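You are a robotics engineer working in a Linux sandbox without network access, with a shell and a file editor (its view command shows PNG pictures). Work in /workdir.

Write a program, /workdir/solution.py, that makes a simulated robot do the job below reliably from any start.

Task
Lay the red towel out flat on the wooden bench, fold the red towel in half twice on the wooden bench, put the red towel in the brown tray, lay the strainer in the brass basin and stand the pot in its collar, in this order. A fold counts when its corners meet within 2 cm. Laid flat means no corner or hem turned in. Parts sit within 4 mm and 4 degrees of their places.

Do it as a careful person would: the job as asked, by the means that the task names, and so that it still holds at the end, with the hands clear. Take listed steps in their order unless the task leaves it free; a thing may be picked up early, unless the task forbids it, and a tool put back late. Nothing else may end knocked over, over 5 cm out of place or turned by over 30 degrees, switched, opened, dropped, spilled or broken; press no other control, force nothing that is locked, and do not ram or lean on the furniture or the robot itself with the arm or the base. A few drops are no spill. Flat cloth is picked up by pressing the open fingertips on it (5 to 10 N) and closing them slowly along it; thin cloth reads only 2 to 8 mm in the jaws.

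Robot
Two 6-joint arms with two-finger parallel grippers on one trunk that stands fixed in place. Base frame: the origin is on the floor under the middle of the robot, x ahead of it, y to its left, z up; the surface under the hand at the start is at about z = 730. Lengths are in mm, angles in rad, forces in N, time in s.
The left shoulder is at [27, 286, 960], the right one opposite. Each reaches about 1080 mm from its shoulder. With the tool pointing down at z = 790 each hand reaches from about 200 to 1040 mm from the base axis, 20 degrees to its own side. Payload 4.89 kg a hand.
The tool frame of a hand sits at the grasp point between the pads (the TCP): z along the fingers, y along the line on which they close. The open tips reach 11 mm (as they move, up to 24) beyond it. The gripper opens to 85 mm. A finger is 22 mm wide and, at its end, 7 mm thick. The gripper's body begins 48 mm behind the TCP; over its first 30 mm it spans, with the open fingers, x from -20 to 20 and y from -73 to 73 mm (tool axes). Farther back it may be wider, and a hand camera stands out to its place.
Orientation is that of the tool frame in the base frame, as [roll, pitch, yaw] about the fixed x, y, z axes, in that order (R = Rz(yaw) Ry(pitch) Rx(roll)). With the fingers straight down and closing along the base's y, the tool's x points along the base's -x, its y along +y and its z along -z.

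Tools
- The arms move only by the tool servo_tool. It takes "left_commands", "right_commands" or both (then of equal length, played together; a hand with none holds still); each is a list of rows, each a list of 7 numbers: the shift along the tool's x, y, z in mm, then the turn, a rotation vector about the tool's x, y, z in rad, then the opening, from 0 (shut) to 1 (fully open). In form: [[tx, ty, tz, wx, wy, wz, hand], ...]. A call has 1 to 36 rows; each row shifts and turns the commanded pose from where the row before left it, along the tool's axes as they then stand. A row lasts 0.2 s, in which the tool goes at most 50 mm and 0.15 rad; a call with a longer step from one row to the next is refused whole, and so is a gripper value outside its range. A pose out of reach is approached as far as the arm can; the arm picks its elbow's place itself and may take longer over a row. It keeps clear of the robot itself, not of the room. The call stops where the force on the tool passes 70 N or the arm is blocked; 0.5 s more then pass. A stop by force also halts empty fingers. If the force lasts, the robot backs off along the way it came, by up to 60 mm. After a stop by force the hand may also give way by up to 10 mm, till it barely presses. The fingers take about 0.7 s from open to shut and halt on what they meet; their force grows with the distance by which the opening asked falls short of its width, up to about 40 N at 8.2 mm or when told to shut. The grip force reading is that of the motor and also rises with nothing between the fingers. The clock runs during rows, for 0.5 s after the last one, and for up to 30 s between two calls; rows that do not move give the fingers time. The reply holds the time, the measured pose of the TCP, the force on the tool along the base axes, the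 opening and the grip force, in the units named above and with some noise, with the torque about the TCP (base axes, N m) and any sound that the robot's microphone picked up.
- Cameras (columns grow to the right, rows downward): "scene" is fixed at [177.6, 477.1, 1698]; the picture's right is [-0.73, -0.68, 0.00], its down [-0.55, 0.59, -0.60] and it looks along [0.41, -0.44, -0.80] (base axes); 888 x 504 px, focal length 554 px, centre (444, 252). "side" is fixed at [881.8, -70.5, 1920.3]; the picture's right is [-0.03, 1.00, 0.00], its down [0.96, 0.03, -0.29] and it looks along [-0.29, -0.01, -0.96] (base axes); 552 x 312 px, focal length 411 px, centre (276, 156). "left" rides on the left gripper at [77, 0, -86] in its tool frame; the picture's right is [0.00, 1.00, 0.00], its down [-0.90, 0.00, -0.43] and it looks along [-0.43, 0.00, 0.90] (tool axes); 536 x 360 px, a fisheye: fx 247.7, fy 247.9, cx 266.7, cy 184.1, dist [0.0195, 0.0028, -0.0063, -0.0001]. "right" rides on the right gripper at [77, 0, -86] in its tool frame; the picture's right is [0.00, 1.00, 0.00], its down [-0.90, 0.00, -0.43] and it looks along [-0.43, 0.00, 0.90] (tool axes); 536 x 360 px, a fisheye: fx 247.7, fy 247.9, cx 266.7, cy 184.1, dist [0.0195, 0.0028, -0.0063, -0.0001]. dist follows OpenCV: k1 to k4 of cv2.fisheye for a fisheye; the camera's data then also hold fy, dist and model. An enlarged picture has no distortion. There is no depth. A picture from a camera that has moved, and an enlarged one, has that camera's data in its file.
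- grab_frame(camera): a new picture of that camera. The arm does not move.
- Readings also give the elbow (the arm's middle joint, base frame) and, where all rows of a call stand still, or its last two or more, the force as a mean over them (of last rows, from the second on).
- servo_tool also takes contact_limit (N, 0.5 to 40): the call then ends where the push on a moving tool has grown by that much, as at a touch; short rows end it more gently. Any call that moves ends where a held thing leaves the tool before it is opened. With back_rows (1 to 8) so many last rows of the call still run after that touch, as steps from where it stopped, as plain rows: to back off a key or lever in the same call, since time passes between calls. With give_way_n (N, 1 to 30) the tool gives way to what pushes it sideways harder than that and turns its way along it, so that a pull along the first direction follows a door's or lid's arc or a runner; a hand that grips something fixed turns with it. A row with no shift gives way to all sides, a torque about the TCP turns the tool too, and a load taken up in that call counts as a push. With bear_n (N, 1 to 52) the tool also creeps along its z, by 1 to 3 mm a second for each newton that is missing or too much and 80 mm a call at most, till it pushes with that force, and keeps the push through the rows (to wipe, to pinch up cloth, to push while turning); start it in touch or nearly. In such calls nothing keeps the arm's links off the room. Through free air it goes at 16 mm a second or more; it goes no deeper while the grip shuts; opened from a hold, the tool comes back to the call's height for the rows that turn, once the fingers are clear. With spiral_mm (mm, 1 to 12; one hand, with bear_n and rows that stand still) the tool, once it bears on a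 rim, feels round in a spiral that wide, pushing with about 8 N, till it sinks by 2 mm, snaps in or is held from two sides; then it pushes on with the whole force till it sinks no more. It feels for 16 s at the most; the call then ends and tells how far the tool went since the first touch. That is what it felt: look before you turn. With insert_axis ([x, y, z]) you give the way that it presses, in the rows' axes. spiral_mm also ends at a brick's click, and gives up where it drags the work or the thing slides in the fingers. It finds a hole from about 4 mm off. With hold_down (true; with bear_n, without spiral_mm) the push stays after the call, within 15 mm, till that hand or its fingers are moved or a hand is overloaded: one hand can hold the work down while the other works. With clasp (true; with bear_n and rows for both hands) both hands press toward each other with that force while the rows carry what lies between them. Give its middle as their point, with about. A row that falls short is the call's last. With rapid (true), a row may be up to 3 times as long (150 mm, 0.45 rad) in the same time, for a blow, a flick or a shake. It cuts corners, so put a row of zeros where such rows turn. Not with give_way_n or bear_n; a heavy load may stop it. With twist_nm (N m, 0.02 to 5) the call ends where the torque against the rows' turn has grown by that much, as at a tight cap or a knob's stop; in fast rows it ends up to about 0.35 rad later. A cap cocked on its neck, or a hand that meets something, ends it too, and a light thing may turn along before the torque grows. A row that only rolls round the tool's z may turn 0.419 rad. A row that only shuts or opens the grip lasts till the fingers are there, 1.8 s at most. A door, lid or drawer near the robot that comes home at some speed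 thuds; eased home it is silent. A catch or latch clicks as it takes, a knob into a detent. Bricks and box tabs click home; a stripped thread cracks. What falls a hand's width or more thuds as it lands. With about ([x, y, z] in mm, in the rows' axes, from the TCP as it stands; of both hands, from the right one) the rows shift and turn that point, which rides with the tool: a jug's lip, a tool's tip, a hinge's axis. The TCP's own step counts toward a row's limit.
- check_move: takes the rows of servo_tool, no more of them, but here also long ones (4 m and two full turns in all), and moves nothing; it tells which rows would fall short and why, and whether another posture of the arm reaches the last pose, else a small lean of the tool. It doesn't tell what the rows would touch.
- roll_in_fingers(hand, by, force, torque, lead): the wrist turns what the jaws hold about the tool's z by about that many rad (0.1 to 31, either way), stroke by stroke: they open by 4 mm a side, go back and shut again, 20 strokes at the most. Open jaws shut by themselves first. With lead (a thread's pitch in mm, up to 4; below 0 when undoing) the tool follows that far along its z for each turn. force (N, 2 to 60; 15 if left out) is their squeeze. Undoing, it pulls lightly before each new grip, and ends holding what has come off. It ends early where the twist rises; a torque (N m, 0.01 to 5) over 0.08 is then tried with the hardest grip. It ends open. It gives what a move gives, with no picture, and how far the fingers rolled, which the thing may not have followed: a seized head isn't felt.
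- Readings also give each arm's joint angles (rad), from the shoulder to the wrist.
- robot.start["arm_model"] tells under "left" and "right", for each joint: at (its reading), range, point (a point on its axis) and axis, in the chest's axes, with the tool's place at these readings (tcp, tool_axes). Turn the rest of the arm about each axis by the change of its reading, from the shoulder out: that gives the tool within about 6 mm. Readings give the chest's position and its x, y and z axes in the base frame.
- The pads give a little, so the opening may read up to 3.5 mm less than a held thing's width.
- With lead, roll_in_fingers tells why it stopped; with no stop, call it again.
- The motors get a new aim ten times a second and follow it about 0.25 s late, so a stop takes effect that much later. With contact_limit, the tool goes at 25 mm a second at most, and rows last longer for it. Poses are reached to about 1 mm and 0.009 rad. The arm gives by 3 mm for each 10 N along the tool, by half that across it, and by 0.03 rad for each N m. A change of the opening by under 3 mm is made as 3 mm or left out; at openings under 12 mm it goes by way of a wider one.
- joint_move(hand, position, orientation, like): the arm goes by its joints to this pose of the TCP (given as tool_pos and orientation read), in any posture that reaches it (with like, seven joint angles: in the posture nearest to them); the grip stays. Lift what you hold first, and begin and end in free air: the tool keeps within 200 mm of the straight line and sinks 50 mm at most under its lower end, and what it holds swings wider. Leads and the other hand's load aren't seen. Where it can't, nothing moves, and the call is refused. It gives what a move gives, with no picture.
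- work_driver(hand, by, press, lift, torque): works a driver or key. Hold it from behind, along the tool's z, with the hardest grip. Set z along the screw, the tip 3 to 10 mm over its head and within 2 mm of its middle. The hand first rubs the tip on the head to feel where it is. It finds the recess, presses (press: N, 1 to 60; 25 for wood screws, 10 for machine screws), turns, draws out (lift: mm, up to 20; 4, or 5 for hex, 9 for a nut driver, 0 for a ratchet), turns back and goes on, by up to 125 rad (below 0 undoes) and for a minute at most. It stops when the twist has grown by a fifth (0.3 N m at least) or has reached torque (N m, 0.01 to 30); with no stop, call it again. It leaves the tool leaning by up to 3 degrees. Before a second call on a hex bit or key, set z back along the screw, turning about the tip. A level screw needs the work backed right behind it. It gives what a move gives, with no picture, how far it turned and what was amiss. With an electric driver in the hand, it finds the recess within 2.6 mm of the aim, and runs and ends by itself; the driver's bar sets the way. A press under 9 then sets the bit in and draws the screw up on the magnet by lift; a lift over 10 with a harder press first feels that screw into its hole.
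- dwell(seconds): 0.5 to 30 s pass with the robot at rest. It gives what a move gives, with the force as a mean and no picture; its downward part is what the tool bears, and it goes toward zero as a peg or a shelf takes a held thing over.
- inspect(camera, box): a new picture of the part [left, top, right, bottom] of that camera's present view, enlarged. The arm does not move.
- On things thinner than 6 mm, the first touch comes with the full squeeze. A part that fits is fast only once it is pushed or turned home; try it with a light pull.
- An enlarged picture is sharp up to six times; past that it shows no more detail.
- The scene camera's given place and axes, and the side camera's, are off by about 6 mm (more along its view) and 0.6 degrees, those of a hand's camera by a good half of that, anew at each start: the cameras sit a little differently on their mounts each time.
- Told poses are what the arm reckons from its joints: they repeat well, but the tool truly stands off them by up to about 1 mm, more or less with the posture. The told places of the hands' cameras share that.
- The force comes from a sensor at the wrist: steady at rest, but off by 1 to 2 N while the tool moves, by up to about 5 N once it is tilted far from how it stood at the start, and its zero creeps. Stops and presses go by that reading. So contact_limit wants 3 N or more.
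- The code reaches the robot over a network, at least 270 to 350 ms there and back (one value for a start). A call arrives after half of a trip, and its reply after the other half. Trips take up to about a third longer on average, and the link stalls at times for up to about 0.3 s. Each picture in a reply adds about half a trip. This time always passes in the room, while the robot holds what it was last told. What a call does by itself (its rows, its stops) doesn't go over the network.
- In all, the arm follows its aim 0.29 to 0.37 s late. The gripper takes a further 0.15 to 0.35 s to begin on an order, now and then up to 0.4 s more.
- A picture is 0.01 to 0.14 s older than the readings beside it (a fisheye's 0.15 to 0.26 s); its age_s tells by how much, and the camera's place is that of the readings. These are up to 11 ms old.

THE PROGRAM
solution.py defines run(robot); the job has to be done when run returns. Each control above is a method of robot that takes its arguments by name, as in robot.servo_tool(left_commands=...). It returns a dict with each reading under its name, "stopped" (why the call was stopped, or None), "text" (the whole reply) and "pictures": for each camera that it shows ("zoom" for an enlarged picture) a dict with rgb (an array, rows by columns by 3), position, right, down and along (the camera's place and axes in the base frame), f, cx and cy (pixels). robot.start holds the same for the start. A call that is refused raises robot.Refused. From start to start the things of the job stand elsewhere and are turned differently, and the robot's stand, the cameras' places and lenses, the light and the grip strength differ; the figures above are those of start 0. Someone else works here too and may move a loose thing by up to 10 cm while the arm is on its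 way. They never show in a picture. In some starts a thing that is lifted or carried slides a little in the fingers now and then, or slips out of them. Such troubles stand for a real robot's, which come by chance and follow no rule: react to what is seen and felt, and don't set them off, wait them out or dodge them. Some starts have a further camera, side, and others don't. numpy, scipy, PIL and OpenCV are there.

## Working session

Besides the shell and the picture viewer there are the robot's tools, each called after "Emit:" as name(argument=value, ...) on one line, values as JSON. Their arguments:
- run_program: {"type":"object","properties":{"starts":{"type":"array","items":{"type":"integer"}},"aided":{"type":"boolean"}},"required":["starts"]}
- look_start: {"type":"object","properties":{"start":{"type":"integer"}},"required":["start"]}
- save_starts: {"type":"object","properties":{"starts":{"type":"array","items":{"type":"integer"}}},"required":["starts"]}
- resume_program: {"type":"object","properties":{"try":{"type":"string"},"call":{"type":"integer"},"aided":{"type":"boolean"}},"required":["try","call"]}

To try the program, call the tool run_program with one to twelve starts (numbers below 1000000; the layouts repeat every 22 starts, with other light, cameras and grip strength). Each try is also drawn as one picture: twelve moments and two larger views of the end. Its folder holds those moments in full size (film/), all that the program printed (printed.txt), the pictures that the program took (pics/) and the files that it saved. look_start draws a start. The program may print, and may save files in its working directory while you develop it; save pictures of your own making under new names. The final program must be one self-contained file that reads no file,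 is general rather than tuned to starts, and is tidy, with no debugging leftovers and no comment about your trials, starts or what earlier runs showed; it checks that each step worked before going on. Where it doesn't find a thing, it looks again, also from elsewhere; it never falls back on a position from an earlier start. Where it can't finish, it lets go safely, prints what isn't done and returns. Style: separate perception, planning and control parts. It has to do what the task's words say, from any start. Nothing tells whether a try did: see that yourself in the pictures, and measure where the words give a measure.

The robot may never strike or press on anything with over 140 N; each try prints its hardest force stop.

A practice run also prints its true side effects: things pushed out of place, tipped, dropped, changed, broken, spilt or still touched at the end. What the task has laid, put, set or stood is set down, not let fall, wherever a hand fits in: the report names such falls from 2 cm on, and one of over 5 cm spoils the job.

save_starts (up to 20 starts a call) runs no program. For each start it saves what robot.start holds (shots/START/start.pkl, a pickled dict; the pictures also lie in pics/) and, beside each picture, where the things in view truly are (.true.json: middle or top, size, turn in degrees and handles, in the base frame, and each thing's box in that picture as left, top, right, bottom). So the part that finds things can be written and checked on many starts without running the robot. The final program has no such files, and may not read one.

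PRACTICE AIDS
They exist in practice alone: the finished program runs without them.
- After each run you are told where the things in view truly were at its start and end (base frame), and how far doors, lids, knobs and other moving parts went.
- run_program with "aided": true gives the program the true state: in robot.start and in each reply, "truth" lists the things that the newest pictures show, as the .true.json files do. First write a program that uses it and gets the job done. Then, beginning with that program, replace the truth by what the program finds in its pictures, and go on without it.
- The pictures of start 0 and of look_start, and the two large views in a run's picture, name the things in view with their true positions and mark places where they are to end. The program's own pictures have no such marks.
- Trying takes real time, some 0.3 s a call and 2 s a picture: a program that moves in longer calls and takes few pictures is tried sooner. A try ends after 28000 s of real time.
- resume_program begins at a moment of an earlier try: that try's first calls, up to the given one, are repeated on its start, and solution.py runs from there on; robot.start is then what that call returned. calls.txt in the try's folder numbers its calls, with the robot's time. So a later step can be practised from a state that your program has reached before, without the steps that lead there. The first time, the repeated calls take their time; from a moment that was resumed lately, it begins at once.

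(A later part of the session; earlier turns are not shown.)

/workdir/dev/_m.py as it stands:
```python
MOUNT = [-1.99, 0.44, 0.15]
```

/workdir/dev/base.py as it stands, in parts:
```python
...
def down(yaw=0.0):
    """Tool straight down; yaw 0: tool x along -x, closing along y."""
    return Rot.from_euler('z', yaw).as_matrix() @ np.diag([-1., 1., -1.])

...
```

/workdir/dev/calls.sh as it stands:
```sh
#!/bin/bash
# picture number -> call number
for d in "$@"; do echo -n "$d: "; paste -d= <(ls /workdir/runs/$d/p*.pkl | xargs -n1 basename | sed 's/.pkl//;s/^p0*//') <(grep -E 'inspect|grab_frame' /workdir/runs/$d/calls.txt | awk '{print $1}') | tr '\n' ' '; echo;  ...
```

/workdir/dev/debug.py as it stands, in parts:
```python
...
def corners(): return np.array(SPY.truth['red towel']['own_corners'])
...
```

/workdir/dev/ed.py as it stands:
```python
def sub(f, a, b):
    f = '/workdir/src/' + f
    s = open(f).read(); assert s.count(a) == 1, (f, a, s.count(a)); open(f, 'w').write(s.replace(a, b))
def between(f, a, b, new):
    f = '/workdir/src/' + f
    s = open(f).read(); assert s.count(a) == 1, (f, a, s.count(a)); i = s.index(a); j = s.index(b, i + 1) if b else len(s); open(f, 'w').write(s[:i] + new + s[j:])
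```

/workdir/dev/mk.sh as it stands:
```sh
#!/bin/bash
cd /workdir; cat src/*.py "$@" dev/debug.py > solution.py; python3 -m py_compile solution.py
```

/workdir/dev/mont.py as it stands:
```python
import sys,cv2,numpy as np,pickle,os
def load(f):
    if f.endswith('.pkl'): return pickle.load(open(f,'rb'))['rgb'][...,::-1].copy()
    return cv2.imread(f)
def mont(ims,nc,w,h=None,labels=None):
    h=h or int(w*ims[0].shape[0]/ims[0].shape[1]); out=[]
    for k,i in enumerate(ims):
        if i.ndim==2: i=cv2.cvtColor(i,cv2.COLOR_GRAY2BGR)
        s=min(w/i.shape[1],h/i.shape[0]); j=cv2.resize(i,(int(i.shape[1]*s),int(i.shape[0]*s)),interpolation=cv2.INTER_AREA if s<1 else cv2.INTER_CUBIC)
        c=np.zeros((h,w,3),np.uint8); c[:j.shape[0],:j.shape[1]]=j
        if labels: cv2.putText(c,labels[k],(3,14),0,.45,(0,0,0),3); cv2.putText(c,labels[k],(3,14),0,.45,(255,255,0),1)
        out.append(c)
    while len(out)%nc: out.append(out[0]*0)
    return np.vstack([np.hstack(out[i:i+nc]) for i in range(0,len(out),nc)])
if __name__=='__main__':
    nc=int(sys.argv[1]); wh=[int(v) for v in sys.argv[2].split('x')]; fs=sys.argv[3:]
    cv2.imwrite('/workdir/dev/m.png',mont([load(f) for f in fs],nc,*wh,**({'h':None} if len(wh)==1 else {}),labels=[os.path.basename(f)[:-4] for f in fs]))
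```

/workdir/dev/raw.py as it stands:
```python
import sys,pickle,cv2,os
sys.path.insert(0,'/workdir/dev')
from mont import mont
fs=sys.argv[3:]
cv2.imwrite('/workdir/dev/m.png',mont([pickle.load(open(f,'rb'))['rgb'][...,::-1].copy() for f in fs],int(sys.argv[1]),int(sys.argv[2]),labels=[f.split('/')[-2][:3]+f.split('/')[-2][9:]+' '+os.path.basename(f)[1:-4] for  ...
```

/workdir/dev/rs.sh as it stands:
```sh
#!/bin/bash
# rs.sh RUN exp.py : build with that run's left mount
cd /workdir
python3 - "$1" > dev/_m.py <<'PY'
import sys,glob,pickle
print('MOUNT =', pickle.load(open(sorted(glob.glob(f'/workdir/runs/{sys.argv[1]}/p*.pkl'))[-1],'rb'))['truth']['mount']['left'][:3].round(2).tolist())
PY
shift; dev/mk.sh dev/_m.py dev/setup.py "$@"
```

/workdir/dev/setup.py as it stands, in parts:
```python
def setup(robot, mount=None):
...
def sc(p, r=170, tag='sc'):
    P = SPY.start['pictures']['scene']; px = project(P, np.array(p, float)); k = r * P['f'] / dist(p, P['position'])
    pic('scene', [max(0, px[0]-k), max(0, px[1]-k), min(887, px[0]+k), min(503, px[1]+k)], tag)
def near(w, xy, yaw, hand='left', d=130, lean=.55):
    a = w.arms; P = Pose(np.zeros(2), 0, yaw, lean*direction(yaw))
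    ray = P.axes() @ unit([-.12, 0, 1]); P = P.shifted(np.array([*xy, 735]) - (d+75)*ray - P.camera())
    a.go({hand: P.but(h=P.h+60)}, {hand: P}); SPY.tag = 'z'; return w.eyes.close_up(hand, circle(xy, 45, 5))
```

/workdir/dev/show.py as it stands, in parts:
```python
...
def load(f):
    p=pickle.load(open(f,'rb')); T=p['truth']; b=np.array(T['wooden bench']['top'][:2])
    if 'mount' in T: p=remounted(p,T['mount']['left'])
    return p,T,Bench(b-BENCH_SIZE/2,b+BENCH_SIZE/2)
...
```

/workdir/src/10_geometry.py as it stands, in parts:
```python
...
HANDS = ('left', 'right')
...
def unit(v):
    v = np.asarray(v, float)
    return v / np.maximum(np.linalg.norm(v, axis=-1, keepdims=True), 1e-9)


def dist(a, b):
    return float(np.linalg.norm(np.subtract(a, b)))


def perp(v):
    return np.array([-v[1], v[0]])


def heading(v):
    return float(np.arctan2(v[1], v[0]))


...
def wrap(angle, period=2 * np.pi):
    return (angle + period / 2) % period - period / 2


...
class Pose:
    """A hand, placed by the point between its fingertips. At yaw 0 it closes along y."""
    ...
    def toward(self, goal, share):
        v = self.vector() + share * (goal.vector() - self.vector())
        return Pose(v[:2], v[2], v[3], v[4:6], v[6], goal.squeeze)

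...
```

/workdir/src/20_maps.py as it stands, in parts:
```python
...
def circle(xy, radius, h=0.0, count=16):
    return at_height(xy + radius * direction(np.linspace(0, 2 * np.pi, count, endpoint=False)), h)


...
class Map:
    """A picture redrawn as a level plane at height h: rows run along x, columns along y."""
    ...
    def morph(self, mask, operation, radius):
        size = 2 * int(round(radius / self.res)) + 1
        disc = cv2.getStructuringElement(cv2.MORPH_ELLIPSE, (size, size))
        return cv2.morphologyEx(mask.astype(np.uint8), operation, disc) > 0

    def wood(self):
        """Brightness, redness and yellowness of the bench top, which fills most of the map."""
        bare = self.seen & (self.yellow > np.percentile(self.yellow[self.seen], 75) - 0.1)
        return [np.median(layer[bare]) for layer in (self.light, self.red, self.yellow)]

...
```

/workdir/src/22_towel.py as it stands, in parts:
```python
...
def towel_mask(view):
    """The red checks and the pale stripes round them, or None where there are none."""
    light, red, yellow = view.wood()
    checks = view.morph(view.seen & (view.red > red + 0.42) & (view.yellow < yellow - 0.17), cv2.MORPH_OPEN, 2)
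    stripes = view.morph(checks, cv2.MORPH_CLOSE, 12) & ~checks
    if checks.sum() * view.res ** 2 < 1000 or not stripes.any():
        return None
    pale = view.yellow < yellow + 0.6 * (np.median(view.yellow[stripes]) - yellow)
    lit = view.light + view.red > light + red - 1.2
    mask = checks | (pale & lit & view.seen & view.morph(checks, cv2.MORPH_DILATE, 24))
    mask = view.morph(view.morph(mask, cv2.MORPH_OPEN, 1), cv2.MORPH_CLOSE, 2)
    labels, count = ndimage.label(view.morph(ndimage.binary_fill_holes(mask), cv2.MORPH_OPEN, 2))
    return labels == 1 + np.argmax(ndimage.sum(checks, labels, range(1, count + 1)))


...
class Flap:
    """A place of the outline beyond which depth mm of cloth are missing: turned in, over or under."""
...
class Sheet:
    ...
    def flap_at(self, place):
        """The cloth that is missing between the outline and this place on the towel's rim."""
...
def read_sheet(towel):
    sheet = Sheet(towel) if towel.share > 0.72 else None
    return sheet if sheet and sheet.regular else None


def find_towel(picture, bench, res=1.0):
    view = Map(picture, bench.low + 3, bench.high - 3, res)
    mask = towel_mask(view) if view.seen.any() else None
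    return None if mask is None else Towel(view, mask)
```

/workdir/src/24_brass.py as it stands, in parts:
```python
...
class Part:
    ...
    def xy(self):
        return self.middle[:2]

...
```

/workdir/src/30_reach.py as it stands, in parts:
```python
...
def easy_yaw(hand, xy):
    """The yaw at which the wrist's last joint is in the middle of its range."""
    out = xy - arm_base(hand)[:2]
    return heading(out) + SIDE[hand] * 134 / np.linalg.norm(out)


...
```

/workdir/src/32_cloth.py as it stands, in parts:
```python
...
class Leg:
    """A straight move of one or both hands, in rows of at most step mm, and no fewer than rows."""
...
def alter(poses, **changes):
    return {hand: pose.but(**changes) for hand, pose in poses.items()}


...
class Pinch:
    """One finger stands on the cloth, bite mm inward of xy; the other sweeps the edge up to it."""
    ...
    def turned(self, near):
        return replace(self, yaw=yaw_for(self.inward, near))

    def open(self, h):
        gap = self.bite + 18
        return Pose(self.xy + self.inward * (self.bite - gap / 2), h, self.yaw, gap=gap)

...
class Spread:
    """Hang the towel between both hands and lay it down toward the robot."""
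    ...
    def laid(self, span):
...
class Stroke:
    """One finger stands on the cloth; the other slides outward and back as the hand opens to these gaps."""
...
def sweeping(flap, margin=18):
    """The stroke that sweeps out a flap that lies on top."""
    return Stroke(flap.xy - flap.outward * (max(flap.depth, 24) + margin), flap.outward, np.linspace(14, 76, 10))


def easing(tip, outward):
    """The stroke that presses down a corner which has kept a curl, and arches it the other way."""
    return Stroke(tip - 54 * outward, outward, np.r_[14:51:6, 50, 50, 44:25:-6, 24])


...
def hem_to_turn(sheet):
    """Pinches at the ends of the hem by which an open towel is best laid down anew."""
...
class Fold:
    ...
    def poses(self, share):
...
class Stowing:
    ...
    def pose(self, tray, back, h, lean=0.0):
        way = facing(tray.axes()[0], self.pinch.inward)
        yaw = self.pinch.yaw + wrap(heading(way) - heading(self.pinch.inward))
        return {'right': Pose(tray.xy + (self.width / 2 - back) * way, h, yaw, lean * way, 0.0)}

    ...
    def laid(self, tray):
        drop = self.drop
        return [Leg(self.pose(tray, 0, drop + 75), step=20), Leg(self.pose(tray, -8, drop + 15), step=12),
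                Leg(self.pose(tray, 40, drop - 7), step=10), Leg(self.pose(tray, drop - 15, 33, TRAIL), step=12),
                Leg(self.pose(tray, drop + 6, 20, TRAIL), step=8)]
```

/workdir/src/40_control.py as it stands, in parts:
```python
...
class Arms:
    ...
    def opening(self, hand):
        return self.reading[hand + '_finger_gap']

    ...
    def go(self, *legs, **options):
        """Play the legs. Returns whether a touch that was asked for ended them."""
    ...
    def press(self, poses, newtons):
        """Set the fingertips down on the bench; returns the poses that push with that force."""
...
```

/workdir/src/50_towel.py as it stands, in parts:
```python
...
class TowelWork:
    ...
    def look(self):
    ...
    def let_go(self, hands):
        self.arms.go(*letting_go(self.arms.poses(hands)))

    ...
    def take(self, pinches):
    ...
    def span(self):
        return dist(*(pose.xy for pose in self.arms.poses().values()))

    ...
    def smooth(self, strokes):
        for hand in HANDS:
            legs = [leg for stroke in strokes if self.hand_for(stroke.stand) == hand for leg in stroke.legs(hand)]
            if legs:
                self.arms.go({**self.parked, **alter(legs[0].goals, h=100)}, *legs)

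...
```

View /workdir/dev/m.png

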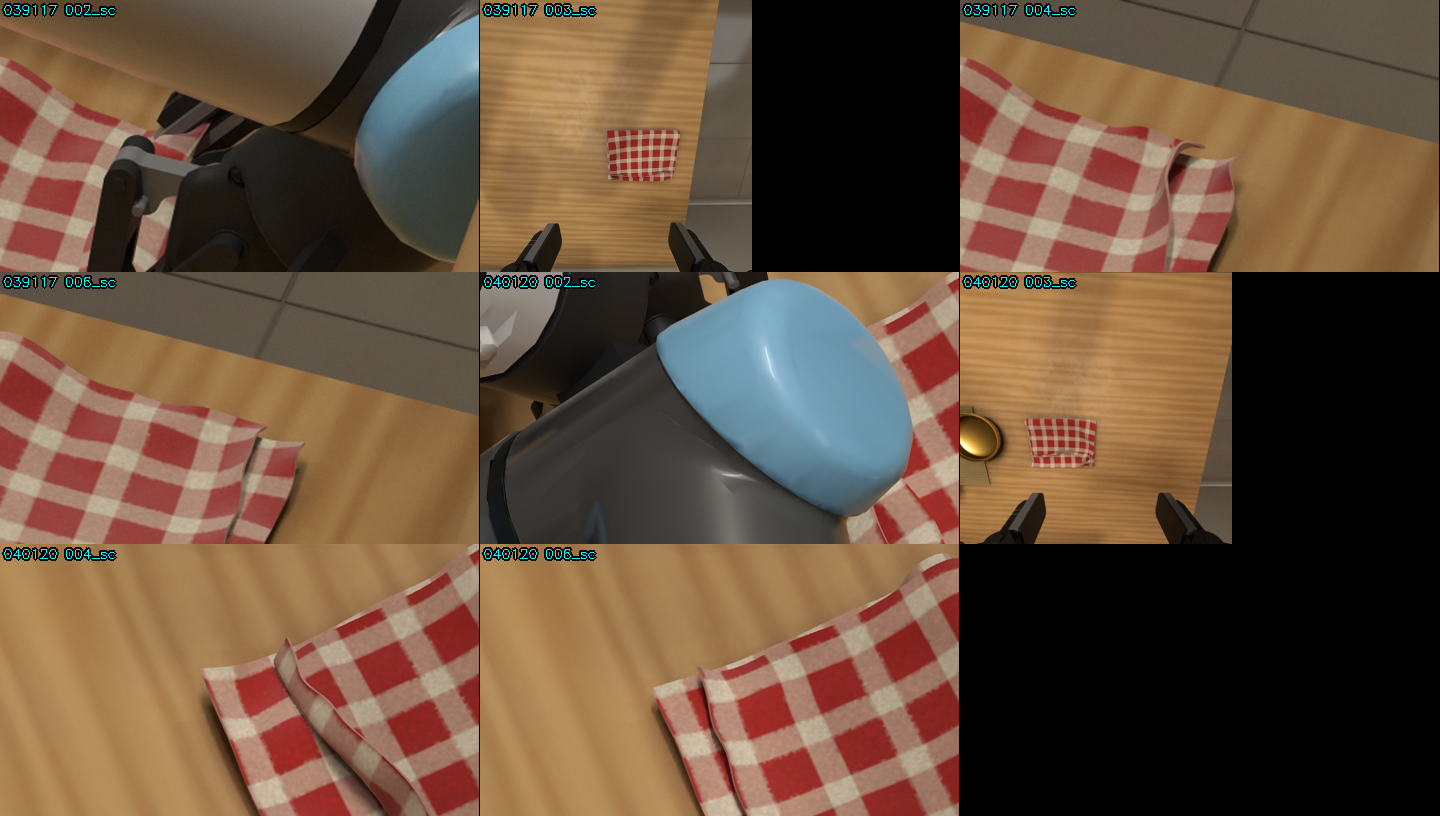

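```bash
cd /workdir && cat > dev/t_c2.py <<'EOF'
exec(open('/workdir/dev/show.py').read().split("def draw")[0])
ims=[];lab=[]
for f in sys.argv[1:]:
    p,T,b=load(f); t=find_towel(p,b); s=read_sheet(t); K=np.array(T['red towel']['own_corners']); C=s.corners()
    print(f[5:22], (s.cloth.min(0)).round(), (s.size-s.cloth.max(0)).round())
    for e in np.ndindex(2,2):
        c=C[e]+18*unit(t.middle-C[e]); m=Map(p,c-45,c+45,.4); im=m.rgb[...,::-1].copy(); px=lambda q: tuple(int(v) for v in ((np.array(q[:2])-m.low)/.4)[::-1])
        cv2.polylines(im,[((t.outline-m.low)/.4)[:,::-1].astype(np.int32)],True,(255,255,0),1)
        i=min(range(4),key=lambda i:dist(K[i,:2],c)); cv2.circle(im,px(K[i]),4,(255,0,0) if i%2 else (255,0,255),1); cv2.circle(im,px(C[e]),3,(0,255,0),-1)
        ims.append(im); lab.append(f"{f[14:22]} z{K[i,2]-730:.0f} d{s.flap_at(s.size*e).depth:.0f}")
cv2.imwrite('/workdir/dev/m.png',mont(ims,8,225,labels=lab))
EOF
python3 dev/t_c2.py runs/037_start110/p0{14,21,23}* runs/037_start125/p019* runs/037_start111/p018* runs/037_start129/p025*
```

```text
037_start110/p014 [-3. -2.] [ 1. -2.]
037_start110/p021 [-2. -2.] [-1. -3.]
037_start110/p023 [-2. -0.] [-3. -2.]
037_start125/p019 [-3. -2.] [ 1. -1.]
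037_start111/p018 [-0. -3.] [-2. -1.]
037_start129/p025 [-3. -2.] [-2. -2.]
```

View /workdir/dev/m.png

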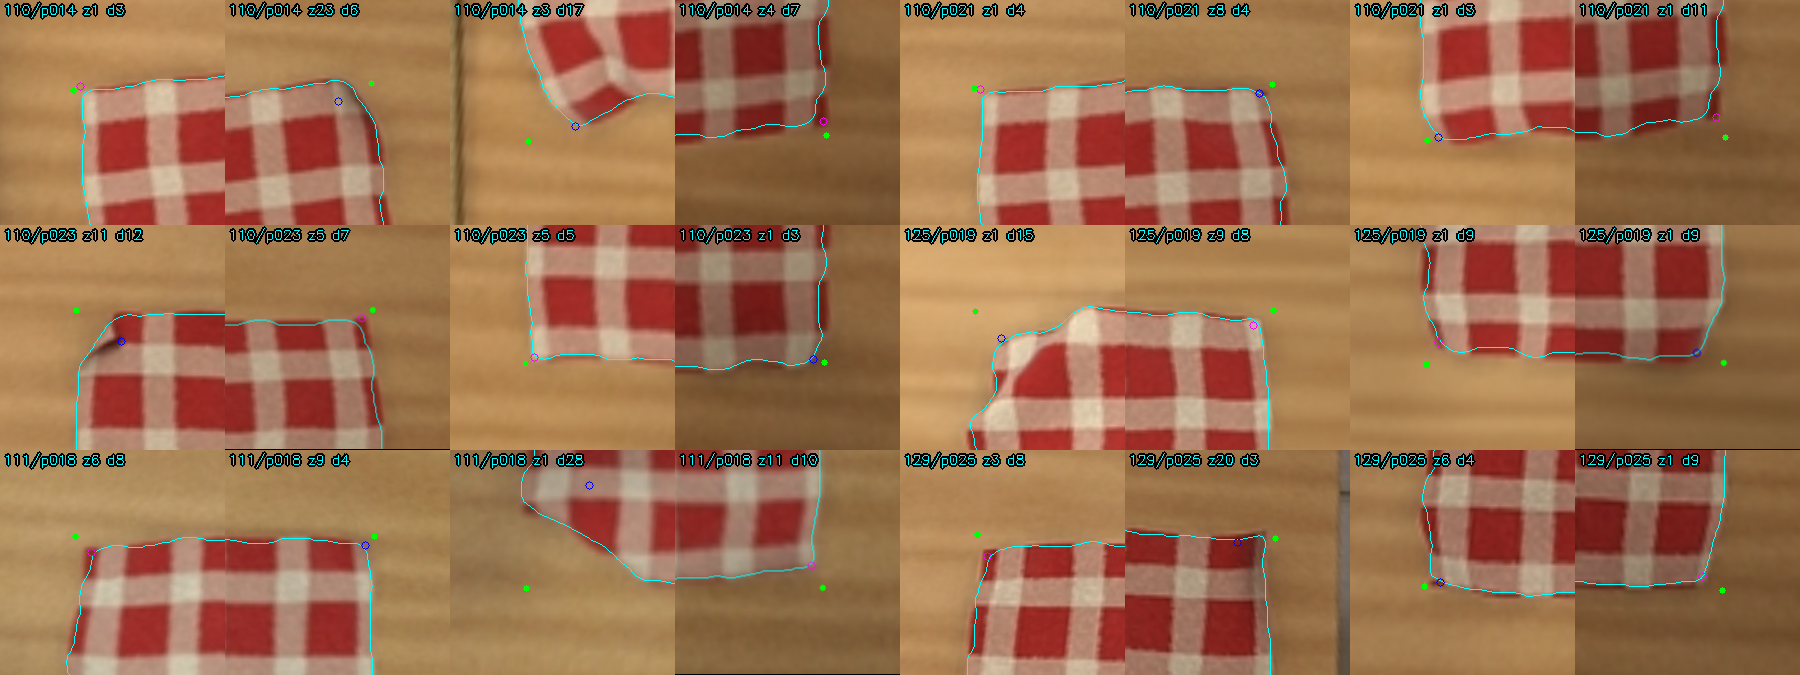

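```bash
cd /workdir && python3 - <<'EOF'
exec(open('/workdir/dev/ed.py').read())
sub('22_towel.py', """    mask = checks | (pale & lit & view.seen & view.morph(checks, cv2.MORPH_DILATE, 24))
""", """    fringe = (view.red > red + 0.2) & view.morph(checks, cv2.MORPH_DILATE, 4)
    mask = fringe | (pale & lit & view.seen & view.morph(checks, cv2.MORPH_DILATE, 24))
""")
EOF
cat > dev/t_c3.py <<'EOF'
exec(open('/workdir/dev/show.py').read().split("def draw")[0])
ims=[];lab=[]
for f in sys.argv[1:]:
    p,T,b=load(f); t=find_towel(p,b); s=read_sheet(t); C=s.corners(); l,r,y=t.view.wood()
    c=C[1,1]+28*unit(t.middle-C[1,1]); m=Map(p,c-55,c+55,1.)
    up=lambda a: cv2.resize(a,(220,220),interpolation=cv2.INTER_NEAREST)
    g=lambda a: up(cv2.applyColorMap(np.clip(128+a*400,0,255).astype(np.uint8),cv2.COLORMAP_JET))
    ims+= [up(m.rgb[...,::-1].copy()),g(m.red-r),g(y-m.yellow),g(y-m.yellow+.3*(m.red-r))]
cv2.imwrite('/workdir/dev/m.png',mont(ims,8,220))
EOF
python3 dev/t_c3.py runs/037_start110/p021* runs/037_start125/p019* runs/037_start111/p018* runs/037_start129/p025*
```

```text
(no output)
```

View /workdir/dev/m.png

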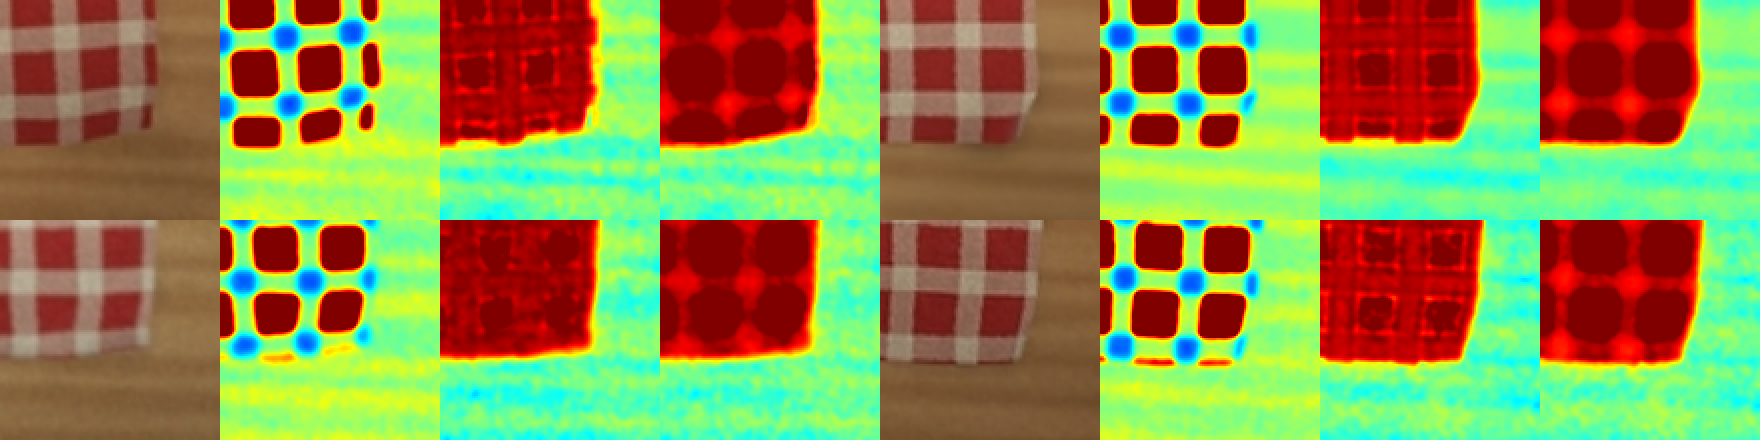

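```bash
cd /workdir && python3 - <<'EOF'
exec(open('/workdir/dev/ed.py').read())
between('22_towel.py', "    pale = view.yellow", "    mask = view.morph(view.morph(mask", """    unlike_wood = yellow - view.yellow + 0.3 * np.maximum(view.red - red - 0.1, 0)
    lit = view.light + view.red > light + red - 1.2
    mask = (unlike_wood > 0.6 * np.median(unlike_wood[stripes])) & lit & view.seen
    mask = checks | (mask & view.morph(checks, cv2.MORPH_DILATE, 24))
""")
EOF
cat > dev/e27.py <<'EOF'
def run(robot):
    w = setup(robot, MOUNT); a = w.arms; t = w.look(); s = read_sheet(t); C = s.corners().reshape(4, 2)
    ideal = [min(C, key=lambda c: dist(c, k[:2])) for k in corners()]
    inw = [unit(np.sign(s.axes @ (t.middle - c)) @ s.axes) for c in ideal]
    def st(tag, ks):
        sc([*t.middle, 735], 260, 'x'); K = corners(); print(tag, *[f"{k}: in {(K[k,:2]-ideal[k])@inw[k]:.0f} side {(K[k,:2]-ideal[k])@perp(inw[k]):.0f} z {K[k,2]-730:.0f} |" for k in ks], SPY.truth['red towel']['top_z'])
    def pinch(who, bite, gap, hold=0):
        P = {h: Pinch(ideal[k], inw[k], bite).turned(easy_yaw(h, ideal[k])) for h, k in who.items()}
        above = {h: p.open(60) for h, p in P.items()}; a.go({**w.parked, **above}); down = a.press(above, 8)
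        end = {h: Pose(p.xy + p.inward * (bite - gap / 2), down[h].h, p.yaw, gap=gap) for h, p in P.items()}
        a.go(down, Leg(end, rows=8)); st(f' in jaws {[a.opening(h) for h in who]}', who.values())
        if hold: robot.dwell(seconds=hold)
        a.go(alter(end, h=8), Leg(alter(end, h=8, gap=24.), rows=2), alter(end, h=70, gap=24.)); st(f'pinch {bite} {gap} {hold}', who.values())
    who = {'left': 2, 'right': 3}
    st('start', range(4))
    pinch(who, 32, 0); pinch(who, 32, 0, 15); pinch(who, 45, 0)
    w.smooth([sweeping(Flap(ideal[k], -inw[k], 45)) for k in (2, 3)]); st('sweep', (2, 3))
    w.smooth([easing(ideal[1], -inw[1])]); st('ease', (1,))
    w.smooth([Stroke(ideal[1] + 54 * inw[1], -inw[1], np.r_[14:51:6, 50, 50, 44:9:-6, 10])]); st('ease10', (1,))
    w.look()
EOF
dev/rs.sh 037_start129 dev/e27.py
```

```text
(no output)
```

Emit:
resume_program(try="037_start129", call=112, aided=true)

```text
start 129: the program ran to its end; ended at 520 s after 34 calls; force stops 0; side effects: none; picture: runs/041_start129/film.png
truly, at the start (base frame, mm): red towel middle [622.0, 61.0, 751.0], its own corners [[717.0, 0.0, 731.0], [591.0, 72.0, 732.0], [570.0, -6.0, 731.0], [693.0, 124.0, 731.0]], 21% lying open; wooden bench top [678.0, -370.0, 730.0], turned 90.0 degrees; towel tray top [391.0, -663.0, 735.0], turned -91.0 degrees; brass basin middle [657.0, -512.0, 755.0], turned 160.0 degrees; brass strainer middle [628.0, -723.0, 744.0], turned -90.0 degrees; brass water pot middle [787.0, -681.0, 783.0], turned 135.0 degrees; brown tray middle [391.0, -663.0, 741.0], turned -91.0 degrees; reed mat middle [678.0, -635.0, 732.0], turned -90.0 degrees
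truly, at the end (base frame, mm): red towel middle [564.0, 25.0, 731.0], its own corners [[417.0, -175.0, 733.0], [430.0, 220.0, 746.0], [715.0, 230.0, 731.0], [703.0, -181.0, 738.0]], 99% lying open; wooden bench top [678.0, -370.0, 730.0], turned 90.0 degrees; towel tray top [391.0, -663.0, 735.0], turned -91.0 degrees; brass basin middle [657.0, -512.0, 755.0], turned 160.0 degrees; brass strainer middle [628.0, -723.0, 744.0], turned -90.0 degrees; brass water pot middle [787.0, -681.0, 783.0], turned 135.0 degrees; reed mat middle [678.0, -635.0, 732.0], turned -90.0 degrees; brown tray middle [391.0, -663.0, 741.0], turned -91.0 degrees
start 0: in 9 side -3 z 3 | 1: in 12 side -10 z 20 | 2: in 10 side 2 z 1 | 3: in 6 side -3 z 6 | 750.0
 in jaws [0.0, 2.5] 2: in 29 side -1 z 1 | 3: in 30 side -4 z 9 | 751.0
pinch 32 0 0 2: in 9 side 2 z 1 | 3: in 15 side -3 z 8 | 751.0
 in jaws [2.1, 2.5] 2: in 31 side 1 z 1 | 3: in 31 side -3 z 9 | 751.0
pinch 32 0 15 2: in 8 side 4 z 1 | 3: in 13 side -5 z 8 | 751.0
 in jaws [2.1, 2.5] 2: in 43 side 2 z 6 | 3: in 43 side -6 z 8 | 750.0
pinch 45 0 0 2: in 9 side 4 z 1 | 3: in 17 side -6 z 8 | 751.0
sweep 2: in -1 side 5 z 1 | 3: in 2 side -8 z 7 | 750.0
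ease 1: in 31 side -9 z 26 | 756.0
ease10 1: in 6 side -5 z 16 | 746.0
```

```bash
cd /workdir; python3 dev/t_c2.py $(ls runs/041_*/p*.pkl | sed -n '1p;$p')
```

```text
041_start129/p001 [-2. -1.] [-3. -2.]
041_start129/p012 [-2. -1.] [-3. -0.]
```

View /workdir/dev/m.png

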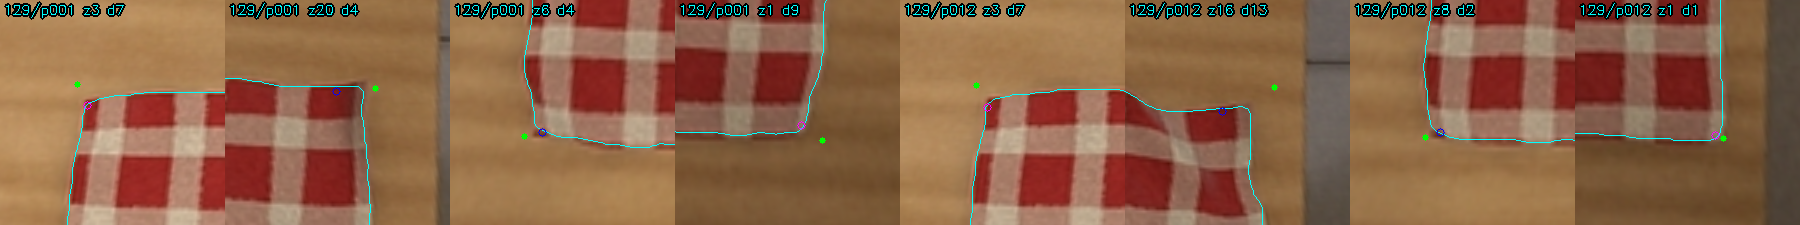

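```bash
cd /workdir && cat > dev/e28.py <<'EOF'
def run(robot):
    w = setup(robot, MOUNT); a = w.arms; t = w.look(); k = int(np.argmax(corners()[:, 2]))
    def st(tag):
        global c, ins
        t = w.look(); s = read_sheet(t); K = corners()
        c = min(s.corners().reshape(4, 2), key=lambda c: dist(c, K[k, :2])); ins = np.sign(s.axes @ (t.middle - c))[:, None] * s.axes
        print(tag, k, ((K[k,:2]-c)@ins.T).round(), K[k,2]-730, SPY.truth['red towel']['top_z'])
    def view():
        o = -unit(ins.sum(0)); near(w, c - 20 * o, wrap(heading(o) + np.pi / 2, np.pi), d=90, lean=.9); SPY.tag = 'look'
    st('start'); view()
    for op in OPS:
        d = unit(ins.sum(0))
        if op in 'xy':
            u, v = ins if op == 'x' else ins[::-1]
            w.smooth([Stroke(c + 66 * u + 6 * v, -u, np.linspace(14, 76, 10))])
        if op == 'd': w.smooth([sweeping(Flap(c, -d, 45))])
        if op == 'e': w.smooth([Stroke(c + 54 * d, -d, np.r_[14:47:6, 46, 46, 40:3:-6, 4])])
        st(op)
    view()
EOF
echo "OPS='xyed'" > dev/_o.py; dev/rs.sh 037_start129 dev/_o.py dev/e28.py
```

```text
(no output)
```

Emit:
resume_program(try="037_start129", call=112, aided=true)

```text
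start 129: the program ran to its end; ended at 499 s after 24 calls; force stops 0; side effects: none; picture: runs/042_start129/film.png
truly, at the start (base frame, mm): red towel middle [622.0, 61.0, 751.0], its own corners [[717.0, 0.0, 731.0], [591.0, 72.0, 732.0], [570.0, -6.0, 731.0], [693.0, 124.0, 731.0]], 21% lying open; wooden bench top [678.0, -370.0, 730.0], turned 90.0 degrees; towel tray top [391.0, -663.0, 735.0], turned -91.0 degrees; brass basin middle [657.0, -512.0, 755.0], turned 160.0 degrees; brass strainer middle [628.0, -723.0, 744.0], turned -90.0 degrees; brass water pot middle [787.0, -681.0, 783.0], turned 135.0 degrees; brown tray middle [391.0, -663.0, 741.0], turned -91.0 degrees; reed mat middle [678.0, -635.0, 732.0], turned -90.0 degrees
truly, at the end (base frame, mm): red towel middle [566.0, 11.0, 731.0], its own corners [[418.0, -187.0, 733.0], [497.0, 151.0, 737.0], [715.0, 210.0, 731.0], [703.0, -196.0, 736.0]], 97% lying open; wooden bench top [678.0, -370.0, 730.0], turned 90.0 degrees; towel tray top [391.0, -663.0, 735.0], turned -91.0 degrees; brass basin middle [657.0, -512.0, 755.0], turned 160.0 degrees; brass strainer middle [628.0, -723.0, 744.0], turned -90.0 degrees; brass water pot middle [787.0, -681.0, 783.0], turned 135.0 degrees; reed mat middle [678.0, -635.0, 732.0], turned -90.0 degrees; brown tray middle [391.0, -663.0, 741.0], turned -91.0 degrees
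start 1 [ 2. 15.] 20.0 750.0
x 1 [ 2. 16.] 19.0 749.0
y 1 [ 2. 15.] 19.0 749.0
e 1 [77. 66.] 4.0 746.0
d 1 [78. 71.] 7.0 745.0
```

```bash
cd /workdir && dev/rs.sh 024_start5 dev/_o.py dev/e28.py
```

```text
(no output)
```

Emit:
resume_program(try="024_start5", call=66, aided=true)

```text
start 5: the program ran to its end; ended at 310 s after 25 calls; force stops 0; side effects: none; picture: runs/043_start5/film.png
truly, at the start (base frame, mm): red towel middle [515.0, 289.0, 749.0], its own corners [[575.0, 185.0, 731.0], [491.0, 306.0, 733.0], [421.0, 238.0, 731.0], [623.0, 323.0, 731.0]], 22% lying open; wooden bench top [628.0, -170.0, 730.0], turned 90.0 degrees; towel tray top [355.0, -435.0, 735.0], turned -87.0 degrees; brass basin middle [586.0, -349.0, 755.0], turned -90.0 degrees; brass strainer middle [646.0, -577.0, 744.0], turned 117.0 degrees; brass water pot middle [743.0, -405.0, 783.0], turned 146.0 degrees; reed mat middle [634.0, -433.0, 732.0], turned -90.0 degrees; brown tray middle [355.0, -435.0, 741.0], turned -87.0 degrees
truly, at the end (base frame, mm): red towel middle [530.0, 96.0, 732.0], its own corners [[405.0, -121.0, 736.0], [369.0, 281.0, 735.0], [655.0, 314.0, 732.0], [693.0, -95.0, 738.0]], 99% lying open; wooden bench top [628.0, -170.0, 730.0], turned 90.0 degrees; towel tray top [355.0, -435.0, 735.0], turned -87.0 degrees; brass basin middle [586.0, -349.0, 755.0], turned -90.0 degrees; brass strainer middle [646.0, -577.0, 744.0], turned 117.0 degrees; brass water pot middle [743.0, -405.0, 783.0], turned 146.0 degrees; reed mat middle [634.0, -433.0, 732.0], turned -90.0 degrees; brown tray middle [355.0, -435.0, 741.0], turned -87.0 degrees
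start 1 [21. 18.] 24.0 754.0
x 1 [20. 17.] 24.0 754.0
y 1 [20. 18.] 24.0 754.0
e 1 [16. 12.] 1.0 743.0
d 1 [3. 4.] 5.0 740.0
```

```bash
cd /workdir; python3 dev/raw.py 4 440 runs/042_*/p*_z.pkl runs/043_*/p*_z.pkl
```

```text
(no output)
```

View /workdir/dev/m.png

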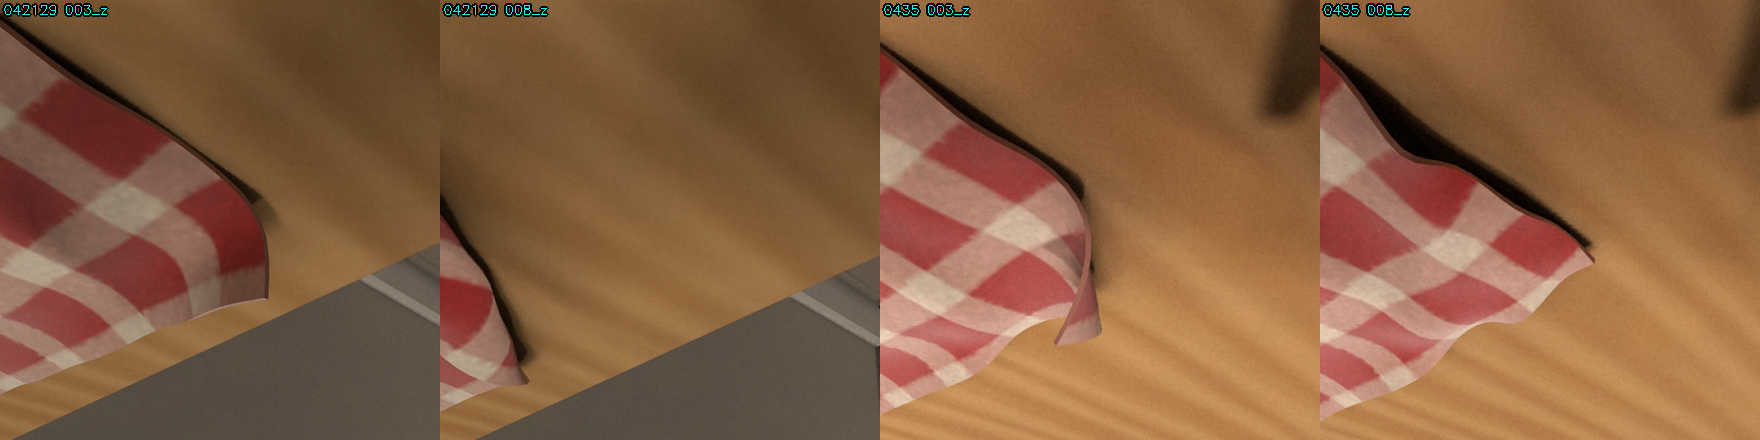

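```bash
cd /workdir && for d in runs/039* runs/04[0-3]* runs/037*; do echo $d $(grep -o '^  \[[0-9]*\] t=[0-9.]*' $d/log.txt | sed -n '1p;$p') $(stat -c %y $d/log.txt $d/solution.py | cut -c12-19); done; sed -n '/== turn_over/,$p' runs/037_start117/log.txt | head -22 | cut -c1-130
```

```text
runs/039_start117 [3] t=357.3 [82] t=401.8 06:23:10 06:21:44
runs/040_start120 [4] t=376.6 [80] t=418.5 06:34:45 06:23:55
runs/041_start129 [5] t=435.3 [183] t=519.2 06:51:16 06:36:49
runs/042_start129 [5] t=435.3 [90] t=498.2 06:54:03 06:52:31
runs/043_start5 [4] t=243.5 [67] t=309.3 07:03:27 06:55:03
runs/037_start110 [2] t=1.9 [1726] t=799.4 05:51:36 05:22:49
runs/037_start111 [2] t=2.4 [1885] t=881.8 05:54:18 05:22:52
runs/037_start114 [2] t=1.7 [1524] t=715.7 05:48:19 05:22:54
runs/037_start115 [2] t=2.1 [2585] t=1518.0 06:06:44 05:23:37
runs/037_start117 [2] t=2.4 [1301] t=564.9 05:44:36 05:22:52
runs/037_start120 [2] t=1.8 [1338] t=630.2 05:45:57 05:23:37
runs/037_start125 [2] t=2.3 [2118] t=1099.2 05:58:11 05:22:51
runs/037_start129 [2] t=2.6 [1045] t=443.9 05:40:18 05:22:51
== turn_over
  [295] t=119.4 l [701.8, 167.4, 130.0] F[0.1, -0.1, -0.2] g49.9 r [660.3, -233.5, 130.0] F[0.1, -0.1, 0.5] g50.9 
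  [298] t=121.5 l [700.8, 169.0, 23.0] F[0.7, 0.2, 2.7] g49.9 r [661.0, -233.4, 22.2] F[0.4, 0.5, 2.0] g50.9 
  [308] t=124.5 l [682.3, 152.7, 30.1] F[0.5, -0.6, -0.2] g2.6 r [646.5, -214.2, 30.8] F[0.2, 0.2, -0.2] g1.9 
  [353] t=132.7 l [442.1, 188.1, 29.9] F[0.4, -1.2, -0.1] g2.6 r [442.0, -199.1, 30.8] F[0.1, 0.9, -0.1] g1.6 
  [378] t=140.0 l [415.6, 214.9, 88.0] F[0.3, -1.4, -0.1] g24.0 r [416.5, -225.0, 89.7] F[0.1, 0.7, -0.6] g23.7 
  [384] t=145.4 l [646.4, -6.8, 404.2] F[0.1, -0.6, -0.2] g84.8 r [520.1, -474.9, 261.0] F[0.0, 0.2, 0.1] g82.9 
pic 11 turn_over [[712, 202, 731], [717, -209, 733], [430, -204, 744], [441, 181, 747]] 1.0 747.0
== smooth
  [401] t=154.7 l [556.5, 174.0, 67.8] F[0.3, -1.1, -0.1] g38.4 r [520.3, -474.6, 260.9] F[0.1, 0.5, 0.1] g82.9 
  [417] t=163.9 l [482.8, -141.5, 69.8] F[0.3, -0.6, -0.1] g1.6 r [520.4, -474.5, 260.8] F[0.0, 0.2, -0.2] g82.9 
  [430] t=169.3 l [450.9, -185.1, 70.0] F[0.7, -0.9, -0.5] g22.4 r [520.4, -474.6, 260.8] F[0.2, 0.5, 0.1] g82.9 
  [433] t=172.3 l [645.0, -5.4, 406.4] F[0.5, 0.0, -0.6] g84.8 r [520.5, -475.6, 260.9] F[0.3, 0.3, 0.2] g82.9 
pic 12 smooth [[711, 200, 731], [717, -209, 733], [427, -209, 731], [424, 200, 743]] 1.0 743.0
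== smooth
  [450] t=182.1 l [616.7, 68.2, 68.9] F[0.8, 0.1, -0.3] g16.6 r [519.6, -474.3, 260.7] F[0.2, 0.5, 0.0] g82.9 
  [464] t=189.3 l [451.8, -185.7, 67.4] F[0.8, -0.2, -0.7] g25.3 r [519.5, -474.4, 260.7] F[0.0, 0.4, -0.2] g82.9 
  [467] t=192.2 l [645.5, -4.6, 405.2] F[0.5, -0.7, -0.4] g84.8 r [519.3, -475.8, 260.7] F[-0.1, 0.2, -0.4] g82.9 
pic 13 smooth [[712, 199, 731], [717, -209, 732], [427, -209, 732], [424, 198, 743]] 1.0 743.0
== turn_over
  [474] t=197.0 l [699.5, 186.6, 131.1] F[0.4, -0.8, -0.3] g49.9 r [707.1, -203.7, 133.2] F[0.6, 0.2, 0.0] g50.6 
  [478] t=199.3 l [700.6, 187.5, 23.0] F[-0.5, -0.1, 3.6] g50.6 r [707.6, -203.8, 22.1] F[0.4, 0.4, 3.1] g50.9 
```

```bash
cd /workdir && dev/calls.sh 037_start111 037_start125 037_start110 | cut -c1-400 | sed 's/_[a-z_]*=/=/g'; cat > dev/e29.py <<'EOF'
def run(robot):
    w = setup(robot, MOUNT); a = w.arms; t = w.look(); sheet = read_sheet(t)
    plan = Spread(hem_to_turn(sheet), w.spot, t.middle); w.take(plan.pinches)
    legs = plan.laid(w.span() + 12)
    def st(): sc([*w.spot + [200, 0], 830], 220); print(corners().astype(int).tolist(), round(a.pose('left').xy[0]), round(a.pose('left').h))
    a.go(alter(a.poses(), h=90), legs[0]); st()
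    a.go(Leg({h: p.toward(legs[1].goals[h], .5) for h, p in legs[0].goals.items()}, step=25)); st()
    a.go(legs[1]); st()
    a.go(Leg({h: p.toward(legs[2].goals[h], .15) for h, p in legs[1].goals.items()}, step=25)); st()
    a.go(*legs[2:]); w.let_go(HANDS); st(); w.look()
EOF
dev/rs.sh 037_start111 dev/e29.py
```

```text
037_start111: 1=2 2=4 3=6 4=8 5=10 6=12 7=14 8=22 9=30 10=39 11=47 12=52 13=59 14=65 15=70 16=77 17=83 18=88 19=95 20=101 21=108 22=114 23=119 24=126 25=131 26=136 27=14
037_start125: 1=2 2=4 3=6 4=8 5=10 6=12 7=14 8=22 9=31 10=40 11=46 12=51 13=56 14=58 15=64 16=66 17=73 18=79 19=85 20=92 21=98 22=105 23=110 24=114 25=121 26=127 27=134 28_sm
037_start110: 1=2 2=4 3=6 4=8 5=10 6=12 7=14 8=20 9=28 10=36 11=42 12=51 13=60 14=65 15=69 16=76 17=80 18=84 19=91 20=97 21=103 22=107 23=114 24=118 25=122 26=129 27=135 28_smo
```

Emit:
resume_program(try="037_start111", call=88, aided=true)

```text
start 111: the program ran to its end; ended at 410 s after 21 calls; force stops 0; side effects: none; picture: runs/044_start111/film.png
truly, at the start (base frame, mm): red towel middle [614.0, 176.0, 750.0], its own corners [[720.0, 119.0, 731.0], [576.0, 183.0, 731.0], [566.0, 117.0, 733.0], [693.0, 232.0, 731.0]], 21% lying open; wooden bench top [728.0, -270.0, 730.0], turned 90.0 degrees; towel tray top [455.0, -458.0, 735.0], turned -96.0 degrees; brass basin middle [698.0, -500.0, 755.0], turned -78.0 degrees; brass strainer middle [824.0, -709.0, 744.0], turned -58.0 degrees; brass water pot middle [838.0, -556.0, 783.0], turned -78.0 degrees; brown tray middle [455.0, -458.0, 741.0], turned -96.0 degrees
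truly, at the end (base frame, mm): red towel middle [558.0, 28.0, 732.0], its own corners [[687.0, -185.0, 731.0], [713.0, 223.0, 731.0], [427.0, 241.0, 731.0], [447.0, -132.0, 733.0]], 98% lying open; wooden bench top [728.0, -270.0, 730.0], turned 90.0 degrees; towel tray top [455.0, -458.0, 735.0], turned -96.0 degrees; brass basin middle [698.0, -500.0, 755.0], turned -78.0 degrees; brass strainer middle [824.0, -709.0, 744.0], turned -58.0 degrees; brass water pot middle [838.0, -556.0, 783.0], turned -78.0 degrees; brown tray middle [455.0, -458.0, 741.0], turned -96.0 degrees; reed mat middle [763.0, -572.0, 732.0], turned -78.0 degrees
[[834, -182, 835], [841, 222, 808], [843, 229, 1078], [852, -125, 1069]] 843 344
[[808, -182, 809], [805, 222, 784], [804, 229, 1054], [811, -127, 1043]] 805 319
[[773, -183, 785], [777, 222, 759], [764, 229, 1029], [772, -127, 1019]] 764 295
[[725, -180, 745], [751, 221, 731], [721, 229, 988], [727, -126, 979]] 721 253
[[687, -185, 731], [713, 223, 731], [427, 241, 731], [447, -132, 733]] 419 67
```

```bash
cd /workdir; python3 dev/raw.py 3 560 runs/044_*/p*sc.pkl
```

```text
(no output)
```

View /workdir/dev/m.png

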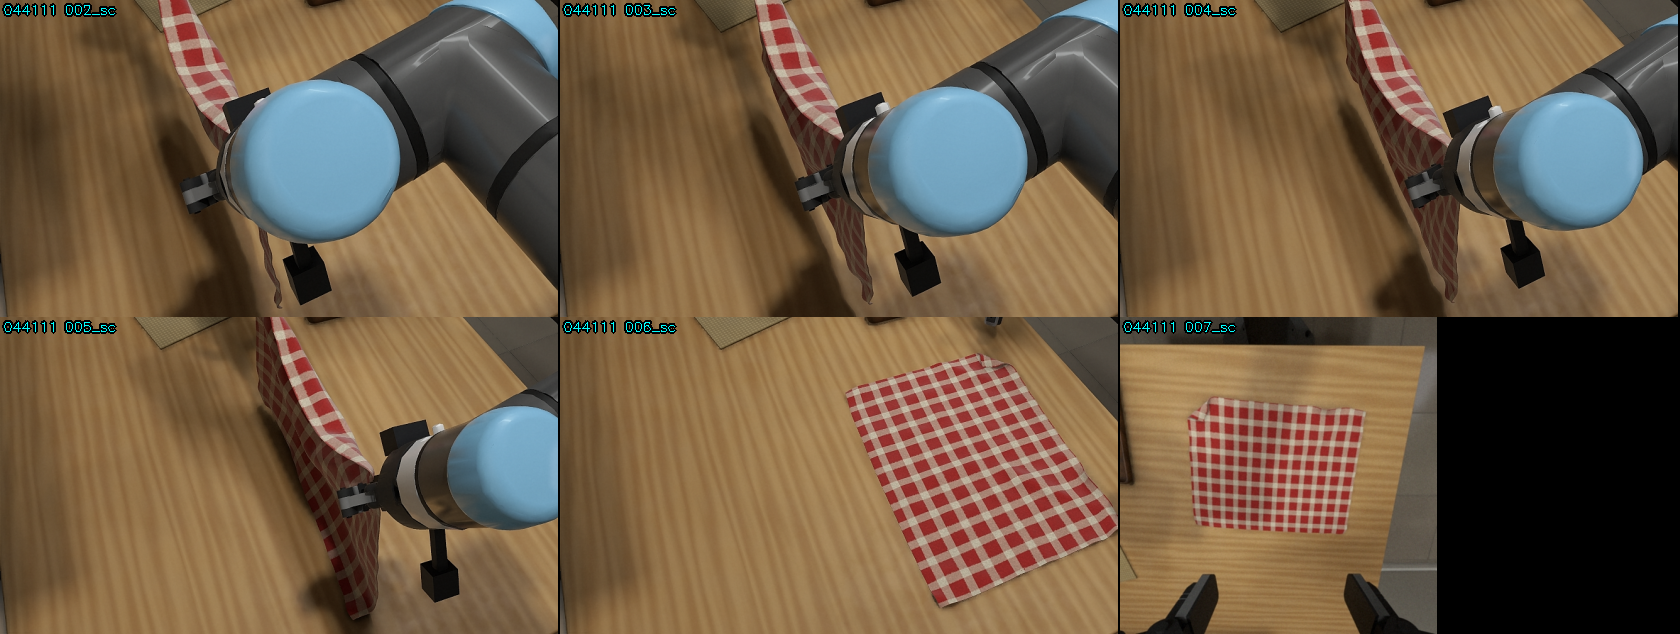

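```bash
cd /workdir && python3 dev/show.py 8 235 $(ls runs/037_start111/p*.pkl | sed -n '21,28p') $(ls runs/037_start114/p*.pkl | sed -n '11,18p') $(ls runs/037_start115/p*.pkl | sed -n '9,16p')
```

```text
(no output)
```

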